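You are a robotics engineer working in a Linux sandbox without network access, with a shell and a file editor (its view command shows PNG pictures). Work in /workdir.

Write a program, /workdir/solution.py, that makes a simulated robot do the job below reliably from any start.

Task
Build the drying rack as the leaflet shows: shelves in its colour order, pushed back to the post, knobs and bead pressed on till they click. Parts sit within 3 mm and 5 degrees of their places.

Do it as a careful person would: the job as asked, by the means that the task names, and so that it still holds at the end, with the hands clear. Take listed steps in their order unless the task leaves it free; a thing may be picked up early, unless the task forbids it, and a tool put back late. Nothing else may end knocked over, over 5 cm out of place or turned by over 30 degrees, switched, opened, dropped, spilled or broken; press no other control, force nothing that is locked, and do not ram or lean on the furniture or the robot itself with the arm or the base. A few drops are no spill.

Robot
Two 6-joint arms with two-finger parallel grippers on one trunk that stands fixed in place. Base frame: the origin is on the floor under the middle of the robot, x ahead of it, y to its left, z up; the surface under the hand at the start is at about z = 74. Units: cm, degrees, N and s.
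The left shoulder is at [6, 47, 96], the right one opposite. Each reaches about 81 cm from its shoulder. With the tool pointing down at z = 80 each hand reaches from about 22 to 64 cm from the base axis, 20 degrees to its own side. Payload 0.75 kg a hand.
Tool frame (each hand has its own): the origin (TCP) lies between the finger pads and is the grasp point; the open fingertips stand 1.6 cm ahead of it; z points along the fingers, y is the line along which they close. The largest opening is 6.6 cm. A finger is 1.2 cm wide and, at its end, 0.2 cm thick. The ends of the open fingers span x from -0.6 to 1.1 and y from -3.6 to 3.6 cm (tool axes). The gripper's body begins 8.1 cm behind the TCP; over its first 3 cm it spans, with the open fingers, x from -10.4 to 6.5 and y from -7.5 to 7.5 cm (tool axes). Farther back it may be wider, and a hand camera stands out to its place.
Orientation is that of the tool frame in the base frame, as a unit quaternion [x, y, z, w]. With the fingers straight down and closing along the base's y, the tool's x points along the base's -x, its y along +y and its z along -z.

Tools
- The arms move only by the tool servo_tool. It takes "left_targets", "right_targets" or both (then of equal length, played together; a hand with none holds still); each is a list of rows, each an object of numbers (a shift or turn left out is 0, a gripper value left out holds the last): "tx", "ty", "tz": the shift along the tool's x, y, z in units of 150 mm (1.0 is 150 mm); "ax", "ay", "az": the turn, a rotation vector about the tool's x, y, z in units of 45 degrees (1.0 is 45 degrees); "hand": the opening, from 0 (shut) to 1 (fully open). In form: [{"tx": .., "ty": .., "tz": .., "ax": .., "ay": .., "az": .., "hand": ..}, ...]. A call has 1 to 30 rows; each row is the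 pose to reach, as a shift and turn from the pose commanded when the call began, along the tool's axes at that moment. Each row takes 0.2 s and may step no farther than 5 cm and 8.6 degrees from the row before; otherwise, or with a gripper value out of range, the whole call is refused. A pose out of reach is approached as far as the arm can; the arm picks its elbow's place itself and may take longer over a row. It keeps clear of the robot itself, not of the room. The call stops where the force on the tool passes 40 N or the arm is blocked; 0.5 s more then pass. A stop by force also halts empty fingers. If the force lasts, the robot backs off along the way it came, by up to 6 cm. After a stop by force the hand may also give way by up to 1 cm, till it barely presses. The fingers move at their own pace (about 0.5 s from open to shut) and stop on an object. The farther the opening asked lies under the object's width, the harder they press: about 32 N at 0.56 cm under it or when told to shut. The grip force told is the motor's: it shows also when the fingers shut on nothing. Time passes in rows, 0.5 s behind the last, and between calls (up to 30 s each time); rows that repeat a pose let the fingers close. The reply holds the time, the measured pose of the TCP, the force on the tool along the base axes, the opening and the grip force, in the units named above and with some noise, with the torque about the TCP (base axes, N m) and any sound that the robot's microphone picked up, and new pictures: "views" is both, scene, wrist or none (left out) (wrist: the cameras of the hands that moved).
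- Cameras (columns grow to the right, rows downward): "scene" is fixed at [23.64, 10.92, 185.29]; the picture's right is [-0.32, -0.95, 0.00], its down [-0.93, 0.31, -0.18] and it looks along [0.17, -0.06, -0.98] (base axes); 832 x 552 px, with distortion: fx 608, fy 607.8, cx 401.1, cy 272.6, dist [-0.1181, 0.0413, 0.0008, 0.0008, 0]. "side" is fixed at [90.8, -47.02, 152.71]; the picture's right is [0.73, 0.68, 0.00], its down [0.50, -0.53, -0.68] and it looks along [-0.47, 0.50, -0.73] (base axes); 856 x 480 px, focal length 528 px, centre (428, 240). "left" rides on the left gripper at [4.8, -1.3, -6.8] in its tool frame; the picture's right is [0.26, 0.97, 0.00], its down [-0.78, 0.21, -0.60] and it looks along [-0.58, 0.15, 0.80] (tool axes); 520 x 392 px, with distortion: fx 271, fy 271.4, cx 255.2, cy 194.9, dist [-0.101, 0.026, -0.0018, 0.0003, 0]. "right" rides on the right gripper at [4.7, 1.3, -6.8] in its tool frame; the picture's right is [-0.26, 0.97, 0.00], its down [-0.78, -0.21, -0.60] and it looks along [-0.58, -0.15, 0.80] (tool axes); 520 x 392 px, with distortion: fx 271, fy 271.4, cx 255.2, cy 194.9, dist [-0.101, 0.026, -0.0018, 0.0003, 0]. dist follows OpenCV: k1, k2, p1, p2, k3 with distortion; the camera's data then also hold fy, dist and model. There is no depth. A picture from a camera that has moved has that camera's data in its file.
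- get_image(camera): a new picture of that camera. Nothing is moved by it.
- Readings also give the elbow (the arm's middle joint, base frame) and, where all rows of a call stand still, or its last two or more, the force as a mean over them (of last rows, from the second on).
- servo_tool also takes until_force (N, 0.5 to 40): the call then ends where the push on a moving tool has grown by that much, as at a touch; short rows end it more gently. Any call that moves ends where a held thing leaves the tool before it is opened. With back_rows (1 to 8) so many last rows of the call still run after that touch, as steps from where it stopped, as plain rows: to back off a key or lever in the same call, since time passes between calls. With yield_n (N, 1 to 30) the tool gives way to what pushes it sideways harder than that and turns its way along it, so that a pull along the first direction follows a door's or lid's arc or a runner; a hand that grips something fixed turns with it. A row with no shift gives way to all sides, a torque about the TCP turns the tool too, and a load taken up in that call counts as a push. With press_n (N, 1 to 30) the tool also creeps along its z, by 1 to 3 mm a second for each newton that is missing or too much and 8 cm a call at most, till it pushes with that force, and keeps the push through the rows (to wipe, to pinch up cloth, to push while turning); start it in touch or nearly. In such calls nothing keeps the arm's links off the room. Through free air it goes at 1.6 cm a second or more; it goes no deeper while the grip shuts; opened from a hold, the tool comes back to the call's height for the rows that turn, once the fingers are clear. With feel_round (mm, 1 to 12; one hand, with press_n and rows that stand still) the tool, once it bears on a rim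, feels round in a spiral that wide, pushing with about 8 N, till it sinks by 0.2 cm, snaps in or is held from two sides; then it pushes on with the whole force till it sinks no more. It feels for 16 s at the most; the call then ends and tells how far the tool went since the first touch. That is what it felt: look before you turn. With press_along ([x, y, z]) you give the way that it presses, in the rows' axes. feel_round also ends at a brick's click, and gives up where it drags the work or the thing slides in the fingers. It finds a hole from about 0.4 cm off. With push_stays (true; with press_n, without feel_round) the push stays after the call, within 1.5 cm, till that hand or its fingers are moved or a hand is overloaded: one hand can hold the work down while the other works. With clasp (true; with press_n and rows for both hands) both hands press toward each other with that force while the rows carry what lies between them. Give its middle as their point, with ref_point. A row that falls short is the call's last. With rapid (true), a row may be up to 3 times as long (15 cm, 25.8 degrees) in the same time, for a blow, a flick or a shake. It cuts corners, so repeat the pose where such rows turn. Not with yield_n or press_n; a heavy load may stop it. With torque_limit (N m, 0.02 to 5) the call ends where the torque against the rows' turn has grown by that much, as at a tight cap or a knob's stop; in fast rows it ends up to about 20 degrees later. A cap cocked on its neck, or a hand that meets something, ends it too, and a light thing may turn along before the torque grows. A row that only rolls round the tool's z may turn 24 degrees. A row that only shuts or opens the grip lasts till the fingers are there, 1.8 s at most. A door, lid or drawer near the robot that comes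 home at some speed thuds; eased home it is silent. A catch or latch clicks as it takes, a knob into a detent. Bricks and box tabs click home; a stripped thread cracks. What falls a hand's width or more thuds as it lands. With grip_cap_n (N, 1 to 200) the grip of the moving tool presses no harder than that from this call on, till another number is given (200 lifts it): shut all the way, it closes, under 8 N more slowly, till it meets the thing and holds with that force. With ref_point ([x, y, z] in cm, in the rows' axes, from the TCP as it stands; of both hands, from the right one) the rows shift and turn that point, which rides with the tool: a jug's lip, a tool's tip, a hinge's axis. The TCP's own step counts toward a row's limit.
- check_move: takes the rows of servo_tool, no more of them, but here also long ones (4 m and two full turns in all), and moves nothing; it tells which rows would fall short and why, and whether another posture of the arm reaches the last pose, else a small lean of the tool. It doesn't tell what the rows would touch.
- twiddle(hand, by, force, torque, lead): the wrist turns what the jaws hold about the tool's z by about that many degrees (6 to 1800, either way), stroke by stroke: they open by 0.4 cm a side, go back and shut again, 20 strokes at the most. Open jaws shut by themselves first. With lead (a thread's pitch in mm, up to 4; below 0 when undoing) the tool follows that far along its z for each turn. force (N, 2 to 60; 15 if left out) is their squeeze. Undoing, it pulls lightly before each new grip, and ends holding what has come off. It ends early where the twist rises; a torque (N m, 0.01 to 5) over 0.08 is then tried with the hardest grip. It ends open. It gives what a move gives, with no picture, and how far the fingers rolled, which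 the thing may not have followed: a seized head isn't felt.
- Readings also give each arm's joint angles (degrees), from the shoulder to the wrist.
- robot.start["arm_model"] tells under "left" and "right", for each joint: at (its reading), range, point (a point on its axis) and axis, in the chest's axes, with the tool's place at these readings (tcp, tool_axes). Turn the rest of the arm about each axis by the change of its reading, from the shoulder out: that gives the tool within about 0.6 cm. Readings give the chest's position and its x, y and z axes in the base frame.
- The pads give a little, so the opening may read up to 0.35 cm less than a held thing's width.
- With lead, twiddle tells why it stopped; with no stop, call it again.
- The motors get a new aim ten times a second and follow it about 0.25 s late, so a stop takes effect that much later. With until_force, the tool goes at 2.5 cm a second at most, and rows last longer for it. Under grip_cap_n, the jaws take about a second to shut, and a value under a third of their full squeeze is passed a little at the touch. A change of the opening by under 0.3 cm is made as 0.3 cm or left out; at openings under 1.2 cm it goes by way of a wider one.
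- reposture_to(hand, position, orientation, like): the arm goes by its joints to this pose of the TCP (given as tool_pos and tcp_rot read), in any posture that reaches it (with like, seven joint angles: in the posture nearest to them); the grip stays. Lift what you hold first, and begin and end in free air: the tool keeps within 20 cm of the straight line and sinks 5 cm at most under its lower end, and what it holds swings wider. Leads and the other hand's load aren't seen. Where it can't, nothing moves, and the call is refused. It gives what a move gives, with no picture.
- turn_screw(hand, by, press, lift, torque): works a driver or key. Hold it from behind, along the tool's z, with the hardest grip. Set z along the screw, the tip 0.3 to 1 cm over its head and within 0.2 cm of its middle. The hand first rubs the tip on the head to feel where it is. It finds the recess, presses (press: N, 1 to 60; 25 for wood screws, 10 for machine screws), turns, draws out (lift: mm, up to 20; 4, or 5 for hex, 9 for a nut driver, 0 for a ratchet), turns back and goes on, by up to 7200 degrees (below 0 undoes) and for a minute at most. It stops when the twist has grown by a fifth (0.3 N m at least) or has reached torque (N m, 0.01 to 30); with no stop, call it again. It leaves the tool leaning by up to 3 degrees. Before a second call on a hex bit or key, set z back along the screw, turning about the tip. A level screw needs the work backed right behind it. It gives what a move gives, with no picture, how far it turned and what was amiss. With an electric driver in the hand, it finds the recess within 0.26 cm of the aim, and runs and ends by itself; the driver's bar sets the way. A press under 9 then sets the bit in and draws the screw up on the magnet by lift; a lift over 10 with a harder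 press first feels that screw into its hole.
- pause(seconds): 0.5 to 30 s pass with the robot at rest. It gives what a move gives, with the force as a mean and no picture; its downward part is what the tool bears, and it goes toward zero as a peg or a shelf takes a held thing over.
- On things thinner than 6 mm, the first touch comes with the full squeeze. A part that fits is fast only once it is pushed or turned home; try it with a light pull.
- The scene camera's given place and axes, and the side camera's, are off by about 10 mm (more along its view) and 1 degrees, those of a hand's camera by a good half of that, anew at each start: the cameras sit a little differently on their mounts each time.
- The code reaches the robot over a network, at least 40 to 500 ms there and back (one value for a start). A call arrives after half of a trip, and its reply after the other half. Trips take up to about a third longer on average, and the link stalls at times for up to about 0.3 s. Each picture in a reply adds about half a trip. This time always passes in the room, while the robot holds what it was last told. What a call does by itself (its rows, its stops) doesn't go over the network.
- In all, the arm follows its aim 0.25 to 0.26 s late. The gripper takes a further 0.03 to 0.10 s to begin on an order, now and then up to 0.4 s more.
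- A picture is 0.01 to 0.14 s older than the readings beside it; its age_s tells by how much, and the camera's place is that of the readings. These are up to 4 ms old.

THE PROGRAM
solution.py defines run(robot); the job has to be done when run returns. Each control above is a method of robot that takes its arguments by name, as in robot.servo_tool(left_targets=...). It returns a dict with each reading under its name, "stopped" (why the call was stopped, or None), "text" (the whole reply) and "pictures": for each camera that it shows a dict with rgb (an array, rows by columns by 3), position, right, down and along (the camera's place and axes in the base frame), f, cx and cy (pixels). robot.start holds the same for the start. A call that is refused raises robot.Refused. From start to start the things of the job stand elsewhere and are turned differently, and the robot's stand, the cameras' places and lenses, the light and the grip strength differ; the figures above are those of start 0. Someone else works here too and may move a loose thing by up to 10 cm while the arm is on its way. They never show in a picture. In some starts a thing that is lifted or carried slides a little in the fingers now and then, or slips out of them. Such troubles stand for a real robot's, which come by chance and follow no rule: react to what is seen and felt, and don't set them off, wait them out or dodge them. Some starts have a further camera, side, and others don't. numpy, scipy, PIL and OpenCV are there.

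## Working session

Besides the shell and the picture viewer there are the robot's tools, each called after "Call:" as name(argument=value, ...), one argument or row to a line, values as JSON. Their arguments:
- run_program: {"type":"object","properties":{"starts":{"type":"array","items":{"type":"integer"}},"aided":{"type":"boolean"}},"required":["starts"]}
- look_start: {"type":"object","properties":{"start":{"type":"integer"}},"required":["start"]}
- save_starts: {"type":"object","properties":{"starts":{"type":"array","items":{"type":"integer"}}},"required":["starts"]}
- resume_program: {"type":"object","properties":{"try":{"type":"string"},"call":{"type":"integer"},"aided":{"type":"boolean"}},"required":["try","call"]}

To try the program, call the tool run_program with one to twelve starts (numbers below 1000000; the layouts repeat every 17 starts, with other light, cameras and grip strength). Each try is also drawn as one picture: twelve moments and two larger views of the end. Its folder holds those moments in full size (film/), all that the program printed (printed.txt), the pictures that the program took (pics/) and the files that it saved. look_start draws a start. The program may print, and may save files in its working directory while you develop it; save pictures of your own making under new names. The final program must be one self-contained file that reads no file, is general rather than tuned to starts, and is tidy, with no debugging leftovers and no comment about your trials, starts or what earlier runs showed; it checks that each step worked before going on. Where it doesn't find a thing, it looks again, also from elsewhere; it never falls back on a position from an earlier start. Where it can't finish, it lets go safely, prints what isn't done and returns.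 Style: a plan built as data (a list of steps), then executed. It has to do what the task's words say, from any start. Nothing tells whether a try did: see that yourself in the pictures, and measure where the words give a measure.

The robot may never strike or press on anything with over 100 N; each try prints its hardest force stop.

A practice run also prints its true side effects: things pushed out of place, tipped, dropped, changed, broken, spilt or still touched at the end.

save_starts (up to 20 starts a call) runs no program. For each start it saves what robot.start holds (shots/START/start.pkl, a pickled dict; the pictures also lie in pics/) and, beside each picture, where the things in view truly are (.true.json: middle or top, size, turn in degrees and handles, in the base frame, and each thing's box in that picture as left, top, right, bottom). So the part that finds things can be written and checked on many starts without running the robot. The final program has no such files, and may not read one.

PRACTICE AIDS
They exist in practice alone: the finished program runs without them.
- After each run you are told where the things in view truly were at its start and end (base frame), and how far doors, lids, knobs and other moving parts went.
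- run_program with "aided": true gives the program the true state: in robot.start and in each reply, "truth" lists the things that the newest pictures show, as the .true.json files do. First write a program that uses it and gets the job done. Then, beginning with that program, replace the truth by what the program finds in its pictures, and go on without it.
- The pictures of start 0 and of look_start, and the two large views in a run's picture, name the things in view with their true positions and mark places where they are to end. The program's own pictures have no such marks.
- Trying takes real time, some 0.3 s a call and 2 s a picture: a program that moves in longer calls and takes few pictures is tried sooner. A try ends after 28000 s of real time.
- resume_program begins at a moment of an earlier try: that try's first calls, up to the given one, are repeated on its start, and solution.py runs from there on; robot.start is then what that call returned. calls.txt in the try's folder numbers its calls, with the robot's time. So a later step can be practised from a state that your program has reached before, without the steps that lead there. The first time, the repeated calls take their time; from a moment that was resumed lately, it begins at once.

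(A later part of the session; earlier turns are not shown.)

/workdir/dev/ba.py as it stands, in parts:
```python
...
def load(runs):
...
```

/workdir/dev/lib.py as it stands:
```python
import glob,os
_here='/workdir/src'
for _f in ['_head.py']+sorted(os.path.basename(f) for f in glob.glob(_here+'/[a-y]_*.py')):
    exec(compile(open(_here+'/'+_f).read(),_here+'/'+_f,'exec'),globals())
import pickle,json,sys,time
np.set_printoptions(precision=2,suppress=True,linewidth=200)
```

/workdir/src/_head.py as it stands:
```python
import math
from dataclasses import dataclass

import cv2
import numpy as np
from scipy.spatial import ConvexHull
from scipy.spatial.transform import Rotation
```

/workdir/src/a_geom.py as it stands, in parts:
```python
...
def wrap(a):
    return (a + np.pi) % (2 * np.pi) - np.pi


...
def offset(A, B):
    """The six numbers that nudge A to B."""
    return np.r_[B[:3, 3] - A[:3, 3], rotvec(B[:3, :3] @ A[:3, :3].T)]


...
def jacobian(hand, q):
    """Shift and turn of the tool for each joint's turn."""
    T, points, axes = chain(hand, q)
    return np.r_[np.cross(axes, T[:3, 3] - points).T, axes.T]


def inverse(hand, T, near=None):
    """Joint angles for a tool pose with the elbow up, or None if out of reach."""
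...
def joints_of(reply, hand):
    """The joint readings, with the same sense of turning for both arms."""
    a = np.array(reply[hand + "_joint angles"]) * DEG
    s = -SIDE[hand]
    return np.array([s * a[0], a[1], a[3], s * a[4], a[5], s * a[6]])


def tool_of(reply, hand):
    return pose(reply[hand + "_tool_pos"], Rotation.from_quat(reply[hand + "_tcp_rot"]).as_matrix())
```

```bash
cd /workdir && cat dev/xbot.py dev/x2.py dev/ba.py dev/ba2.py dev/mont.py; ls runs/003_start15 runs/003_start15/pics | head -60; ls v
```

```text
from lib import *
CAM={'left':pose([4.77,-1.27,-6.77],rot(np.array([-31.0,-23.97,72.43])*DEG)),'right':pose([4.79,1.18,-6.80],rot(np.array([-25.55,-33.43,100.75])*DEG))}
def tool(p, az, tilt, roll=0):
    a,t=np.radians([az,tilt])
    return frame(p,[np.cos(a)*np.sin(t),np.sin(a)*np.sin(t),-np.cos(t)],[-np.sin(a),np.cos(a),0])@turn(EZ,roll*DEG)
def aim(h,target,az,tilt,roll=0,dist=14,up=0.3):
    """tool pose with given orientation so that the target is seen at dist"""
    T=tool([0,0,0],az,tilt,roll); C=T@CAM[h]
    d=C[:3,:3]@unit([0,-up,1])
    return moved(T,np.array(target)-d*dist-C[:3,3])
class Bot:
    def __init__(s, robot):
        s.robot=robot; s.r=robot.start; s.log=[]
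        s.cmd={h:tool_of(s.r,h) for h in SIDE}
    def go(s,h,T,hand=None,views=None,step=4.0,hold=1,quiet=False,**kw):
        while True:
            D=inv(s.cmd[h])@T
            rv=rotvec(D[:3,:3])/DEG; t=D[:3,3]
            n=max(1,int(np.ceil(max(norm(t)/step,norm(rv)/8.4))))
            m=min(n,26)
            rows=[dict(zip(('tx','ty','tz','ax','ay','az'),map(float,np.r_[t/15,rv/45]*k/n))) for k in range(1,m+1)]
            if hand is not None:
                for r in rows: r['hand']=hand
            if m==n: rows+= [rows[-1]]*hold
            t0=time.time()
            k=dict(kw)
            if views and m==n: k['views']=views
            s.r=s.robot.servo_tool(**{h+'_targets':rows},**k)
            s.cmd[h]=s.cmd[h]@pose(t*m/n,rot(rv*m/n*DEG))
            P=tool_of(s.r,h)
            bad=[str(v) for kk,v in s.r.items() if 'reach' in kk]
            if not quiet or bad or s.r['stopped']: print(len(s.log),h,'cmd',s.cmd[h][:3,3],'err',offset(s.cmd[h],P)*[1,1,1,57,57,57],'F',s.r[h+'_contact_force'],'w',s.r[h+'_grip_width'],s.r['stopped'],bad,'t',s.r['time'])
            s.log.append((h,s.cmd[h].copy(),s.r))
            if bad or s.r['stopped']: s.cmd[h]=P
            if m==n or s.r['stopped']: return s.r
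    def pic(s,cam):
        r=s.robot.get_image(camera=cam); s.log.append((cam,None,r)); return r
    def save(s):
        pickle.dump((s.robot.start,s.log),open('log.pkl','wb'))
import sys; sys.path.insert(0,'/workdir/dev')
from xbot import *
L,R='left','right'
SEQ=[
 (L,aim(L,[32,19,75],0,-10,dist=17),1),
 (L,aim(L,[28,19,75],30,-20,dist=12),1),
 (L,aim(L,[30,19,75],-90,20,dist=14),1),
 (L,aim(L,[27,19,75],-90,25,dist=13),1),
 (L,tool([32,24,100],-45,0),0),
 (L,aim(L,[49,38,84],60,20,dist=20),1),
 (L,aim(L,[49,38,93],60,30,dist=14),1),
 (L,aim(L,[46,38,86],20,20,dist=16),1),
 (L,aim(L,[46,38,79],10,20,dist=15),1),
 (L,tool([36,34,100],0,0),0),
 (L,aim(L,[52,23,76],0,-10,dist=17),1),
 (L,tool([42,26,100],0,0),0),
 (L,aim(L,[45.5,14.5,89],-45,30,dist=13),1),
 (L,tool([36,22,104],-30,0),0),
 (L,tool([38,12,100],-30,20),0),
 (L,aim(L,[49.6,-3.4,76],-40,10,dist=22),1),
 (L,aim(L,[49.6,2.4,76],-40,15,dist=13),1),
 (L,tool([38,12,104],-30,20),0),
 (L,tool([36,20,104],0,0),0),
 (R,aim(R,[45.1,-20.5,75.7],0,0,dist=12),1),
 (R,aim(R,[45.1,-20.5,75.7],80,15,dist=12),1),
 (R,aim(R,[51.8,-30,76],0,-10,dist=17),1),
 (R,tool([42,-26,92],0,0),0),
 (R,aim(R,[45.1,-20.5,75.7],-70,15,dist=12),1),
 (R,aim(R,[49,-44,84],-60,25,dist=19),1),
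 (R,aim(R,[49,-44,79],-60,25,dist=15),1),
 (R,aim(R,[49,-44,93],-60,35,dist=14),1),
 (R,tool([38,-28,104],0,0),0),
 (R,aim(R,[32,-24.7,75],20,-15,dist=16),1),
 (R,aim(R,[49.6,-3.4,76],40,10,dist=22),1),
 (R,aim(R,[55,-3.4,76],40,20,dist=13),1),
 (R,tool([38,-20,104],0,0),0),
 (L,tool([36,8,104],0,0),0),
 (R,aim(R,[36,8,111],80,45,dist=28),1),
 (L,tool([36,8,104],-90,0),0),
 (R,aim(R,[36,8,111],80,45,dist=28),1),
]
def run(robot):
    b=Bot(robot)
    for h,T,v in SEQ: b.go(h,T,views='wrist' if v else None,quiet=True)
    b.pic('scene'); b.pic('side')
    b.go(L,tool([36,20,100],0,0))
    # joint-space steps
    q0=inverse(L,b.cmd[L])
    for j in range(6):
        for d in [3,3.3,3.6,3,2.4,1.8,1.2,0.6,0]:
            q=q0.copy(); q[j]+=d*DEG
            b.go(L,forward(L,q),quiet=True,hold=0)
    for i in range(4):
        b.log.append((L,b.cmd[L].copy(),robot.pause(seconds=1.0)))
    b.save()
if __name__=='__main__':
    for h,T,v in SEQ:
        q=inverse(h,T); print(h,T[:3,3],None if q is None else q/DEG)
from cad import *
from mont import mont
def load(runs):
    V=[]
    for run in runs:
        st,log=pickle.load(open(f'/workdir/runs/{run}/log.pkl','rb'))
        M={h:find_mount(h,[(View(st['pictures'][h]),6.6)])[0] for h in SIDE}
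        seq=[(h,None,st) for h in SIDE]+log
        n=0
        for h,C,r in seq:
            if h in SIDE and r.get('pictures') and h in r['pictures']:
                p=r['pictures'][h]
                V.append(dict(run=run,h=h,v=View(p),M=M[h],T=tool_of(r,h),C=tool_of(r,h)@M[h],q=joints_of(r,h),w=r[h+'_grip_width'],r=r,cmd=C,t=r['time']))
    return V
def gather(o,S,W,spacing=4):
    Ci=inv(o['C']); items=[(S[n],Ci@T) for n,T in W]; out=[]
    for i,(s,T) in enumerate(items):
        if W[i][0]=='panel' and W[i][1][1,3]<0 and o['run'].startswith('004') and o['t']>50: continue
        if not o['v'].shows(apply(T,s.corners),-150).any(): continue
        p,t,idx=visible_edges(o['v'],s,T,[(a,b,0.0) for j,(a,b) in enumerate(items) if j!=i]+finger_screens(o['M'],o['w']),spacing,900)
        far=np.linalg.norm(apply(T,p),axis=1)<55
        if far.sum()>5: out.append((i,p[far],t[far],idx[far]))
    return out
if __name__=='__main__':
    V=load(['003_start15','004_start15','004_start32'])
    S={n:build(n,D) for n in set(n for n,_ in W15)}
    keep=[]
    for o in V:
        best=None
        for rep in range(2):
            g=gather(o,S,W15)
            if not g or sum(len(x[1]) for x in g)<150: break
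            p=np.concatenate([apply(W15[i][1],p) for i,p,t,_ in g]); t=np.concatenate([t@W15[i][1][:3,:3].T for i,p,t,_ in g])
            o0=o['T'][:3,3]; T=inv(o['C'])@shift(*o0); p=p-o0
            cov=np.diag([0.6]*3+[3*DEG]*3)**2*(1 if rep==0 else 0.1); W=np.linalg.inv(cov)
            ms=[refine(o['v'],p,t,s,T,W,(3,2,1.5,1)) for s in search_poses(o['v'],p,t,T,cov,8)]
            best=max(ms,key=lambda m:m.support); o['C']=shift(*o0)@inv(best.pose)
        if best is not None:
            print(o['run'],o['h'],o['t'],round(best.support,2),best.count,offset(o['T'],o['C']@inv(o['M']))*[1,1,1,57.3,57.3,57.3]); o['sup']=best.support
            o['v'].maps={}; keep.append(o)
    pickle.dump([(o['run'],o['h'],o['t'],o['C'],o['sup']) for o in keep],open('cams.pkl','wb'))
from ba import *
import scipy.sparse as sp, scipy.sparse.linalg as spl
USE={'base':'slot_x slot_w slot_l slot_y hole_y hole_r base_x base_y','panel':'p_t p_w p_h ear_w ear_h eh_z eh_r rail_d rail_t rail_z rail_p rail_l ear_c ear_cz rc_l rc_z',
'shelf':'s_w s_l s_h s_b s_e sl_w sl_p sl_z1 t_w t_l t_z1 t_r peg_y peg_r peg_z s_c s_cl','yoke':'y_l y_w y_h ys_x ys_w ys_l','rod':'r_r r_l r_hr r_hl r_tr r_tl','post':'post_r post_l','knob':'k_r k_h','bead':'b_r b_h b_hole','block':'blk blk_h','holder':'hold_w hold_t hold_h','mat':'m_x m_y'}
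USE={k:v.split() for k,v in USE.items()}; names=[x for v in USE.values() for x in v]
def run(V,W,D,widths,fixed_sig=0.05):
  D0=dict(D); W0=list(W); W=list(W)
  for width in widths:
    S={n:build(n,D) for n in USE}
    dS={k:build(n,{**D,k:D[k]+2e-4}) for n in USE for k in USE[n]}
    nd=len(names); no=len(W); N=nd+6*no+6*len(V); H=np.zeros((N,N)); b=np.zeros(N); sup={}
    for vi,o in enumerate(V):
        v=o['v']; Ci=inv(o['C'])
        for i,p,t,idx in gather(o,S,W):
            n,Tw=W[i]; T=Ci@Tw; eye=inv(T)[:3,3]; P=apply(T,p)
            uv,nr,J,_=v.lines(P,t@T[:3,:3].T,T[:3,3]); J=np.einsum('ni,nij->nj',nr,J)
            pl,st=v.crossings(uv,nr,int(2.5*width+2)); near=st*np.exp(-0.5*(pl/width)**2); sh=near/(near.sum(1,keepdims=True)+0.25)
            wt=sh.sum(1); tg=(sh*pl).sum(1)/(wt+1e-9); sup.setdefault(n,[]).extend(near.max(1))
            cols=[];Js=[]
            full=S[n].outline(eye)[0]
            for k in USE[n]:
                f=dS[k].outline(eye)[0]
                if f.shape!=full.shape: continue
                dp=(f-full)[idx]/2e-4
                if np.abs(dp).max()>20: continue
                Js.append(((dp@T[:3,:3].T)*J[:,:3]).sum(1)); cols.append(names.index(k))
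            Jo=np.c_[J[:,:3]@Ci[:3,:3],J[:,3:]@Ci[:3,:3]]
            Jc=-np.c_[J[:,:3],np.cross(P,J[:,:3])]
            A=np.c_[np.array(Js).T.reshape(len(p),-1),Jo,Jc]; cols+=list(range(nd+6*i,nd+6*i+6))+list(range(nd+6*no+6*vi,nd+6*no+6*vi+6))
            H[np.ix_(cols,cols)]+=(A*wt[:,None]).T@A/4; b[cols]+=A.T@(wt*tg)/4
    for k,nm in enumerate(names): H[k,k]+=1/0.3**2; b[k]+=(D0[nm]-D[nm])/0.3**2
    for i in range(no):
        n=W[i][0]; sg=np.array([0.04,0.04,0.01,0.1*DEG,0.1*DEG,0.3*DEG])
        if n=='panel': sg[:]=[0.1,0.1,0.3,0.5*DEG,0.5*DEG,0.5*DEG]
        if n=='shelf': sg[:2]=0.2
        if n in('rod','bead','yoke'): sg[:3]=0.1
        s=slice(nd+6*i,nd+6*i+6); H[s,s]+=np.diag(1/sg**2); b[s]+=offset(W[i][1],W0[i][1])/sg**2
    for j in range(nd+6*no,N): H[j,j]+=1
    x=np.linalg.solve(H,b)
    for k,nm in enumerate(names): D[nm]+=x[k]
    W=[(n,nudge(T,x[nd+6*i:nd+6*i+6])) for i,(n,T) in enumerate(W)]
    for vi,o in enumerate(V): d=x[nd+6*no+6*vi:][:6]; o['C']=o['C']@pose(d[:3],rot(d[3:]))
    if width<1: print(width,{n:round(float(np.mean(s)),2) for n,s in sup.items()})
  print({k:round(float(D[k]),3) for k in names})
  for (n,T),(_,T0) in zip(W,W0):
      if n in('panel','shelf','rod','bead','yoke','base','holder'): print(n,offset(T0,T)*[1,1,1,57,57,57],end='; ')
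  return W,D
if __name__=='__main__':
    V=load(['003_start15','004_start15','004_start32']); cams={(a,b,c):(C,0) for a,b,c,C in pickle.load(open('ba.pkl','rb'))[2]}
    V=[o for o in V if (o['run'],o['h'],o['t']) in cams and not (o['h']=='right' and 50<o['t']<57 and o['run'][:3]=='004')]
    for o in V: o['C']=cams[o['run'],o['h'],o['t']][0]
    W,D=run(V,W15,D,(3,3,2,2,1.5,1.5,1,1,1,0.7,0.7))
    pickle.dump((W,D,[(o['run'],o['h'],o['t'],o['C']) for o in V]),open('ba.pkl','wb'))
import cv2,sys,numpy as np
def mont(files,out,cols=2,sc=1.0):
    ims=[]
    for f in files:
        im=cv2.imread(f) if isinstance(f,str) else f
        if sc!=1: im=cv2.resize(im,None,fx=sc,fy=sc,interpolation=cv2.INTER_CUBIC if sc>1 else cv2.INTER_AREA)
        if isinstance(f,str): cv2.putText(im,f.split('/')[-1][:-4],(3,14),0,0.5,(0,255,255),1)
        ims.append(im)
    H=max(i.shape[0] for i in ims);W=max(i.shape[1] for i in ims)
    ims=[cv2.copyMakeBorder(i,0,H-i.shape[0],0,W-i.shape[1],0) for i in ims]
    while len(ims)%cols: ims.append(np.zeros_like(ims[0]))
    cv2.imwrite(out,np.vstack([np.hstack(ims[i:i+cols]) for i in range(0,len(ims),cols)]))
if __name__=='__main__':
    mont(sys.argv[4:],sys.argv[1],int(sys.argv[2]),float(sys.argv[3]))
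runs/003_start15:
calls.txt
film
film.png
log.pkl
pics
printed.txt
solution.py

runs/003_start15/pics:
000_left.json
000_left.png
000_right.json
000_right.png
000_scene.json
000_scene.png
000_side.json
000_side.png
001_left.json
001_left.png
002_left.json
002_left.png
005_left.json
005_left.png
008_left.json
008_left.png
009_left.json
009_left.png
013_left.json
013_left.png
017_left.json
017_left.png
019_left.json
019_left.png
020_left.json
020_left.png
021_right.json
021_right.png
023_right.json
023_right.png
024_right.json
024_right.png
027_right.json
027_right.png
028_right.json
028_right.png
031_right.json
031_right.png
032_right.json
032_right.png
a.png
b.png
leaf0.png
m0.png
m1.png
m2.png
sc0.png
```

View /workdir/start0/pics/000_scene.png

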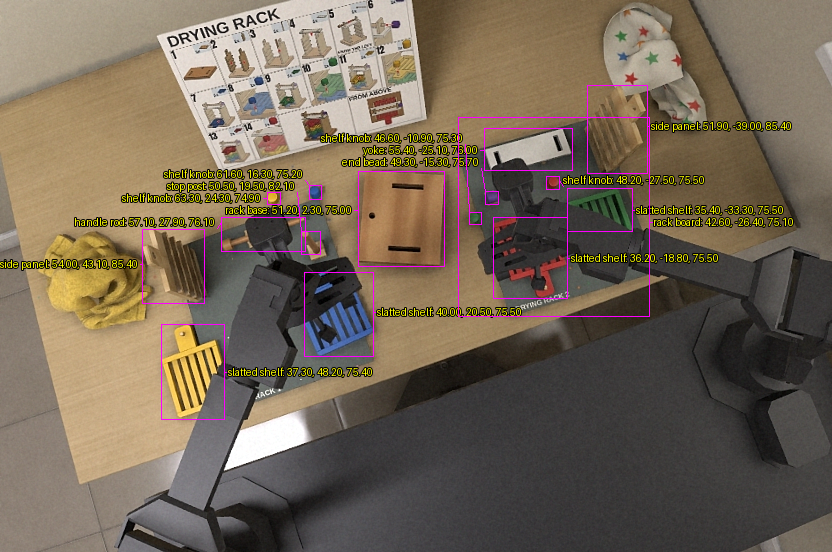

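View /workdir/start0/pics/000_side.png

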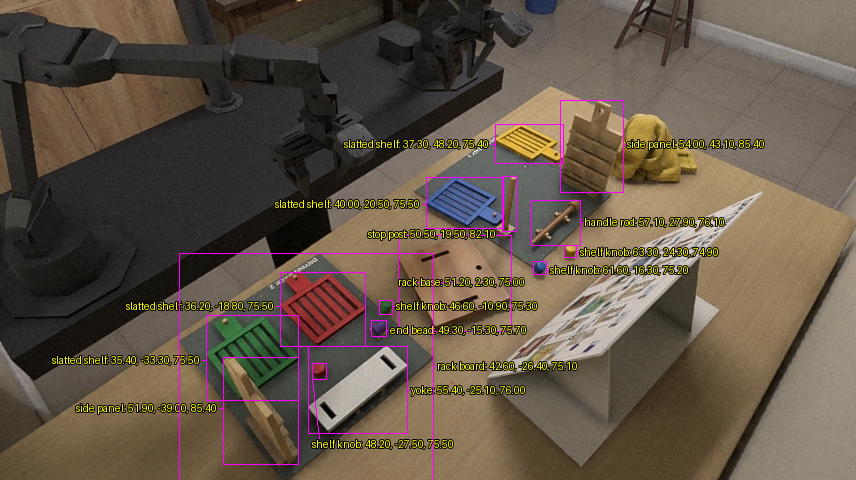

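```bash
cd /workdir && python -c "
import cv2
for f in ['leaf0','sc0','a','b']:
    print(f,cv2.imread('runs/003_start15/pics/%s.png'%f).shape)
"; ls pics | head; ls -la v; python - <<'E'
import pickle,numpy as np
W,D,C=pickle.load(open('/workdir/dev/ba.pkl','rb'))
print({k:round(float(v),3) for k,v in D.items()})
E
```

```text
total 18992
drwxr-xr-x 2 agent agent    4096 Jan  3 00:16 .
drwxr-xr-x 9 agent agent    4096 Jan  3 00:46 ..
-rw-r--r-- 1 agent agent  896522 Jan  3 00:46 a.png
-rw-r--r-- 1 agent agent 3555546 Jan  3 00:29 b.png
-rw-r--r-- 1 agent agent 1647280 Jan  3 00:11 leaf0.png
-rw-r--r-- 1 agent agent 4008660 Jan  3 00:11 m0.png
-rw-r--r-- 1 agent agent 3791944 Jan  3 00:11 m1.png
-rw-r--r-- 1 agent agent 3115625 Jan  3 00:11 m2.png
-rw-r--r-- 1 agent agent 2409109 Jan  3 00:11 sc0.png
{'slot_x': 6.088, 'slot_w': 0.966, 'slot_l': 6.077, 'slot_y': -0.795, 'hole_y': 5.629, 'hole_r': 0.615, 'base_x': 8.789, 'base_y': 7.592, 'base_h': 2.0, 'p_t': 0.867, 'p_w': 11.081, 'p_h': 15.382, 'p_ten': 1.7, 'p_tw': 6.0, 'ear_w': 3.215, 'ear_h': 4.988, 'eh_z': 3.269, 'eh_r': 0.58, 'rail_d': 0.801, 'rail_t': 0.717, 'rail_z': 1.517, 'rail_p': 3.443, 'rail_l': 11.147, 'ear_c': 0.189, 's_w': 11.128, 's_l': 11.506, 's_h': 0.825, 's_b': 0.969, 's_e': 0.943, 'sl_w': 1.083, 'sl_p': 1.712, 'sl_z0': 0.0, 'sl_z1': 0.335, 't_w': 3.382, 't_l': 4.579, 't_z0': 0.0, 't_z1': 0.822, 't_r': 0.756, 'peg_y': 3.09, 'peg_r': 0.393, 'peg_z': 1.771, 'y_l': 16.022, 'y_w': 5.205, 'y_h': 0.863, 'ys_x': 6.115, 'ys_w': 0.998, 'ys_l': 3.285, 'r_r': 0.471, 'r_l': 14.571, 'r_hr': 1.061, 'r_hl': 1.721, 'r_tr': 0.377, 'r_tl': 0.986, 'post_r': 0.592, 'post_l': 14.972, 'k_r': 1.031, 'k_h': 1.811, 'b_r': 1.083, 'b_h': 2.016, 'b_hole': 0.496, 'm_x': 15.014, 'm_y': 16.52, 'm_h': 0.6, 'blk': 1.507, 'blk_h': 1.373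, 'hold_w': 4.827, 'hold_t': 0.897, 'hold_h': 1.72, 'ear_cz': 0.204, 'rc_l': 0.694, 'rc_z': 0.377, 's_c': 0.406, 's_cl': 0.474}[ WARN:0@0.039] global loadsave.cpp:275 findDecoder imread_('runs/003_start15/pics/leaf0.png'): can't open/read file: check file path/integrity
Traceback (most recent call last):
  File "<string>", line 4, in <module>
    print(f,cv2.imread('runs/003_start15/pics/%s.png'%f).shape)
            ^^^^^^^^^^^^^^^^^^^^^^^^^^^^^^^^^^^^^^^^^^^^^^^^^^
AttributeError: 'NoneType' object has no attribute 'shape'
```

View /workdir/v/leaf0.png

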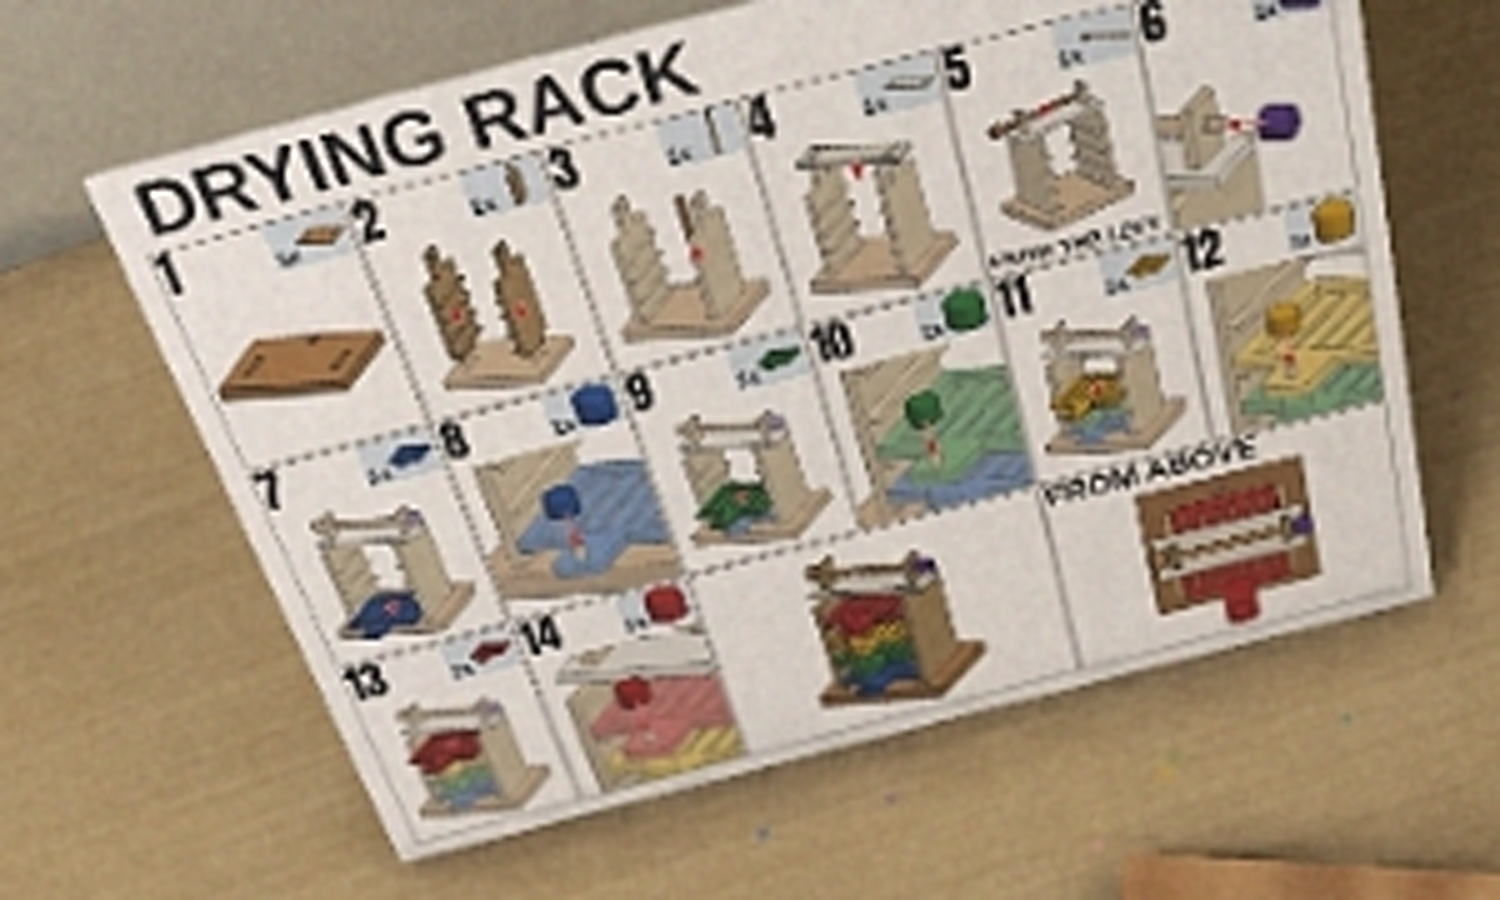

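```bash
cd /workdir/dev && cat > t7.py <<'E'
from lib import *
rows=[]
for run in ['003_start15','004_start15','004_start32']:
    st,log=pickle.load(open(f'/workdir/runs/{run}/log.pkl','rb'))
    bad={h:False for h in SIDE}
    for h,C,r in log:
        if h not in SIDE or C is None: continue
        if any('reach' in k for k in r) or r['stopped']: bad[h]=True
        if bad[h]: continue
        q=joints_of(r,h); T=tool_of(r,h); q=inverse(h,T,q)
        qc=inverse(h,C,q)
        if qc is None: continue
        J=jacobian(h,q); J[:3]/=100
        tau=J.T@np.r_[r[h+'_contact_force'],r[h+'_moment']]
        rows.append((run,h,q,wrap(qc-q),tau))
print(len(rows))
for run in ['003_start15','004_start15','004_start32']:
  for h in SIDE:
    R=[x for x in rows if x[0]==run and x[1]==h]
    if len(R)<4: continue
    L=np.array([x[3] for x in R]); Tq=np.array([x[4] for x in R])
    print(run,h,len(R))
    for j in range(6):
        A=np.c_[L[:,j],np.ones(len(L))]; c=np.linalg.lstsq(A,Tq[:,j],rcond=None)[0]
        print('  ',j,'k %.1f off %.2f res %.3f'%(c[0],c[1],np.std(A@c-Tq[:,j])),'lead range',np.percentile(L[:,j]/DEG,[0,20,80,100]))
print(log[3][2]['text'])
E
python t7.py
```

```text
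204
003_start15 left 6
   0 k -318.1 off -0.35 res 0.209 lead range [-0.19 -0.18  0.05  0.11]
   1 k -41.4 off -0.29 res 0.827 lead range [-1.33 -1.06  0.81  0.97]
   2 k -212.9 off -0.80 res 0.666 lead range [-0.77 -0.58  0.19  0.37]
   3 k -15.4 off -0.12 res 0.143 lead range [-0.99 -0.22  0.12  0.25]
   4 k -222.7 off 0.37 res 0.816 lead range [-0.16 -0.09  0.28  0.34]
   5 k -2.8 off -0.00 res 0.010 lead range [-0.26 -0.02  0.19  1.26]
003_start15 right 8
   0 k 181.3 off 0.29 res 0.439 lead range [-0.16 -0.13  0.01  0.1 ]
   1 k -61.7 off 0.26 res 0.786 lead range [-1.38 -0.61  0.73  1.04]
   2 k -158.2 off 0.35 res 1.105 lead range [-0.76 -0.4   0.42  0.74]
   3 k 8.3 off 0.10 res 0.295 lead range [-1.84 -0.66 -0.1  -0.04]
   4 k 13.4 off 0.23 res 0.847 lead range [-0.43 -0.11  0.49  0.79]
   5 k -0.0 off -0.00 res 0.013 lead range [-0.07  0.03  0.79  1.14]
004_start15 left 80
   0 k -24.0 off -0.04 res 0.242 lead range [-0.42 -0.2  -0.07  0.37]
   1 k -25.0 off 0.10 res 0.671 lead range [-2.07 -1.05 -0.7   1.02]
   2 k -143.0 off -0.90 res 1.185 lead range [-0.98 -0.33  0.11  0.64]
   3 k -5.8 off 0.01 res 0.120 lead range [-0.88 -0.05  0.23  0.96]
   4 k -34.8 off -0.56 res 0.908 lead range [-0.46 -0.07  0.29  0.53]
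   5 k -1.2 off 0.00 res 0.025 lead range [-0.73 -0.35  0.08  1.08]
004_start15 right 15
   0 k -30.6 off 0.06 res 0.418 lead range [-0.28 -0.2   0.11  0.39]
   1 k 5.5 off 0.63 res 0.914 lead range [-1.44 -1.24  0.66  0.73]
   2 k -248.7 off 0.60 res 1.344 lead range [-0.82 -0.45  0.45  0.62]
   3 k -8.9 off -0.06 res 0.163 lead range [-1.03 -0.61  0.07  0.5 ]
   4 k -41.1 off 0.41 res 1.619 lead range [-0.85 -0.4   0.33  0.5 ]
   5 k 0.1 off 0.01 res 0.024 lead range [-0.41 -0.27  0.42  0.89]
004_start32 left 80
   0 k -18.7 off -0.03 res 0.231 lead range [-0.49 -0.21 -0.06  0.33]
   1 k -29.2 off 0.15 res 0.637 lead range [-2.34 -1.09 -0.81  1.07]
   2 k -85.4 off -0.74 res 1.134 lead range [-0.98 -0.49  0.15  2.48]
   3 k -2.0 off -0.01 res 0.114 lead range [-0.29  0.02  0.26  0.94]
   4 k 25.9 off -0.68 res 0.815 lead range [-1.51  0.06  0.33  0.8 ]
   5 k -1.9 off 0.00 res 0.023 lead range [-0.83 -0.34 -0.04  0.52]
004_start32 right 15
   0 k 3.6 off 0.10 res 0.447 lead range [-0.25 -0.12  0.2   0.42]
   1 k 3.4 off 0.57 res 0.850 lead range [-1.53 -1.23  0.69  0.82]
   2 k -244.0 off 0.18 res 1.421 lead range [-0.85 -0.59  0.33  0.51]
   3 k -14.5 off -0.12 res 0.155 lead range [-1.16 -0.8  -0.1  -0.03]
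   4 k -97.2 off 0.39 res 1.463 lead range [-1.17 -0.26  0.21  0.47]
   5 k -0.0 off 0.01 res 0.022 lead range [-0.38 -0.09  0.28  0.39]
time: 8.8
left_tool_pos: [27.24, 20.8, 79.75]
left_tcp_rot: [0.691, 0.691, -0.155, 0.147]
left_contact_force: [5.9, -3.9, -4.4]
left_moment: [0.01, 0.16, -0.06]
left_grip_width: 6.6
left_gripper_force: 0.0
left_joint angles: [39.7, 13.4, 0.0, 136.3, 54.4, 23.8, -99.5]
left_elbow: [15.78, 38.79, 123.78]
right_tool_pos: [32.85, -13.03, 105.64]
right_tcp_rot: [-0.002, 1.0, -0.005, -0.006]
right_contact_force: [-3.1, -3.6, -2.4]
right_moment: [0.04, -0.11, -0.03]
right_grip_width: 6.6
right_gripper_force: 0.1
right_joint angles: [51.6, 15.4, 0.0, 70.3, 0.2, 95.2, 51.3]
right_elbow: [14.51, -36.31, 123.4]
left joints allow a turn about the tool's z of: [70.0, -270.0]
chest position: [0.0, 0.01, 95.99]
chest axes: [[1.0, 0.0, 0.0], [0.0, 1.0, 0.0], [0.0, 0.0, 1.0]]
```

```bash
cd /workdir/dev && cat > t8.py <<'E'
from ba import *
V=load(['003_start15','004_start15','004_start32']); cams={(a,b,c):C for a,b,c,C in pickle.load(open('ba.pkl','rb'))[2]}
V=[o for o in V if (o['run'],o['h'],o['t']) in cams]
out=[]
for o in V:
    h=o['h']; Tt=cams[o['run'],h,o['t']]@inv(o['M']); q=inverse(h,o['T'],o['q']); qt=inverse(h,Tt,q)
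    if qt is None: continue
    out.append((o['run'],h,o['t'],q,wrap(qt-q),offset(o['T'],Tt),o['T']))
pickle.dump(out,open('armerr.pkl','wb'))
for run,h,t,q,d,e,T in sorted(out,key=lambda x:(x[1],x[0],x[2])):
    if run!='004_start32' or t<1: print(run[2:],h[0],'%5.1f'%t,(q/DEG).round().astype(int),(d/DEG).round(1))
E
python t8.py
```

```text
3_start15 l   0.0 [-52  18  73   0  89 -52] [-0.4  0.2 -0.3  1.5  0.4 -1.7]
3_start15 l  10.6 [-49  35  76   3  44  -6] [-0.2  0.4 -0.7  0.6  0.8 -0.7]
3_start15 l  15.3 [-50  14 116   0  49 -51] [-0.4  0.  -0.1  1.4  0.3 -1.3]
3_start15 l  17.2 [ -78   15  135   64   41 -133] [-0.3 -0.1  0.1  2.5  0.1 -2.4]
3_start15 l  23.9 [-25  38  78   0  63 -24] [-0.4  0.4 -0.9  1.4  1.  -1.4]
3_start15 l  29.9 [ -35   -3  149  114   28 -140] [-0.7 -0.4  0.1  1.8  0.5 -1.8]
3_start15 l  31.6 [ -29  -17  150  111   26 -129] [-0.1 -1.1 -0.9 -2.9 -1.2  3.1]
3_start15 l  34.1 [-14   0  98   2  70 -15] [-0.   0.4 -0.7  0.9  0.8 -0.9]
4_start15 l   0.0 [-52  18  73   0  89 -52] [-0.4  0.2 -0.3  1.5  0.4 -1.7]
4_start15 l   1.9 [-43  22 103  -8  62 -39] [-0.3  0.1 -0.2  1.3  0.5 -1.4]
4_start15 l   3.5 [-38  25 114 -24  51 -50] [-0.3 -0.1  0.1  1.2  0.2 -1.1]
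4_start15 l   7.4 [-39  14 130 -35  29  81] [-0.2  0.4 -0.7  1.4  1.4 -1.4]
4_start15 l   8.6 [-40  13 136 -54  24  98] [-0.2  0.3 -0.5  1.4  1.3 -1.3]
4_start15 l  14.3 [-29  15  94  20  71 -95] [-0.6 -0.4  0.   1.8  0.3 -1.5]
4_start15 l  15.5 [-29  15  93  30  76 -97] [-0.3 -0.5  0.   1.3  0.1 -1.2]
4_start15 l  17.5 [-22   1 116  17  49 -53] [-0.4 -0.3 -0.2  1.2  0.6 -1.3]
4_start15 l  18.8 [-20   8 123  18  32 -44] [-0.4 -0.3  0.   1.1  0.3 -1.1]
4_start15 l  22.9 [-25  48  55  -5  86 -25] [-0.4  0.8 -1.5  1.4  1.4 -1.7]
4_start15 l  26.9 [-37  11 103  -7  35  12] [-0.2  0.4 -0.8  0.7  1.  -0.7]
4_start15 l  31.9 [-51  58  27   2  85 -11] [-0.4  3.2 -6.6  1.2  4.1 -1.5]
4_start15 l  33.4 [-46  55  53   2  59  -7] [-0.3  0.8 -1.9  0.9  2.1 -1.4]
4_start32 l   0.0 [-52  18  77   0  85 -52] [-0.5  0.4 -0.7  1.7  0.7 -1.9]
3_start15 r   0.0 [42 11 80  0 90 42] [-0.6  1.  -1.6  0.5  2.1  0.6]
3_start15 r  36.8 [36 31 92  0 57 36] [-0.4  0.8 -1.5  0.4  2.1  0.8]
3_start15 r  38.7 [23 31 84  0 65 23] [-0.4  1.  -1.7  0.5  2.3  0.6]
3_start15 r  41.4 [  48   29  134 -122   50  164] [-0.7  0.6 -0.9 -0.7  2.   1.5]
3_start15 r  46.5 [ 44  18  96 -44  81 116] [-0.8  0.2 -1.6  0.8  1.9 -0.2]
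3_start15 r  48.4 [ 43  29 106 -56  74 135] [-0.3  1.1 -1.6 -0.1  2.3  0.9]
3_start15 r  53.1 [ 11 -36 147 -23  21  30] [ -3.4   1.5  -3.2  11.    3.4 -10.4]
3_start15 r  55.3 [  17   -4  169 -160   52  175] [-1.5 -1.4 -0.9 -1.2 -0.5  1.7]
4_start15 r   0.0 [42 11 80  0 90 42] [-0.6  1.  -1.6  0.5  2.1  0.6]
4_start15 r  39.6 [34 36 86  0 58 33] [-0.4  0.8 -1.5  0.4  2.1  0.7]
4_start15 r  42.5 [ 29  32  98  18  42 -63] [-0.5  0.9 -1.5  0.9  2.4  0.3]
4_start15 r  45.3 [19 41 67  4 81 18] [-0.3  1.4 -2.5  0.5  2.7  0.9]
4_start15 r  49.6 [ 40  38  84 -16  63 118] [-0.4  0.8 -1.6  0.3  2.3  0.7]
4_start15 r  59.8 [ 38  23 105   5  66  15] [-0.6  0.6 -1.2  0.5  2.   0.5]
4_start15 r  61.8 [47 40 62 -1 68  7] [-0.4  0.8 -1.6  0.6  2.   0.6]
4_start15 r  63.3 [42 56 48 -1 56  2] [-0.4  1.5 -3.   0.6  3.1  0.9]
4_start32 r   0.0 [52 15 70  0 95 51] [-0.6  1.1 -1.8  0.5  2.3  0.7]
```

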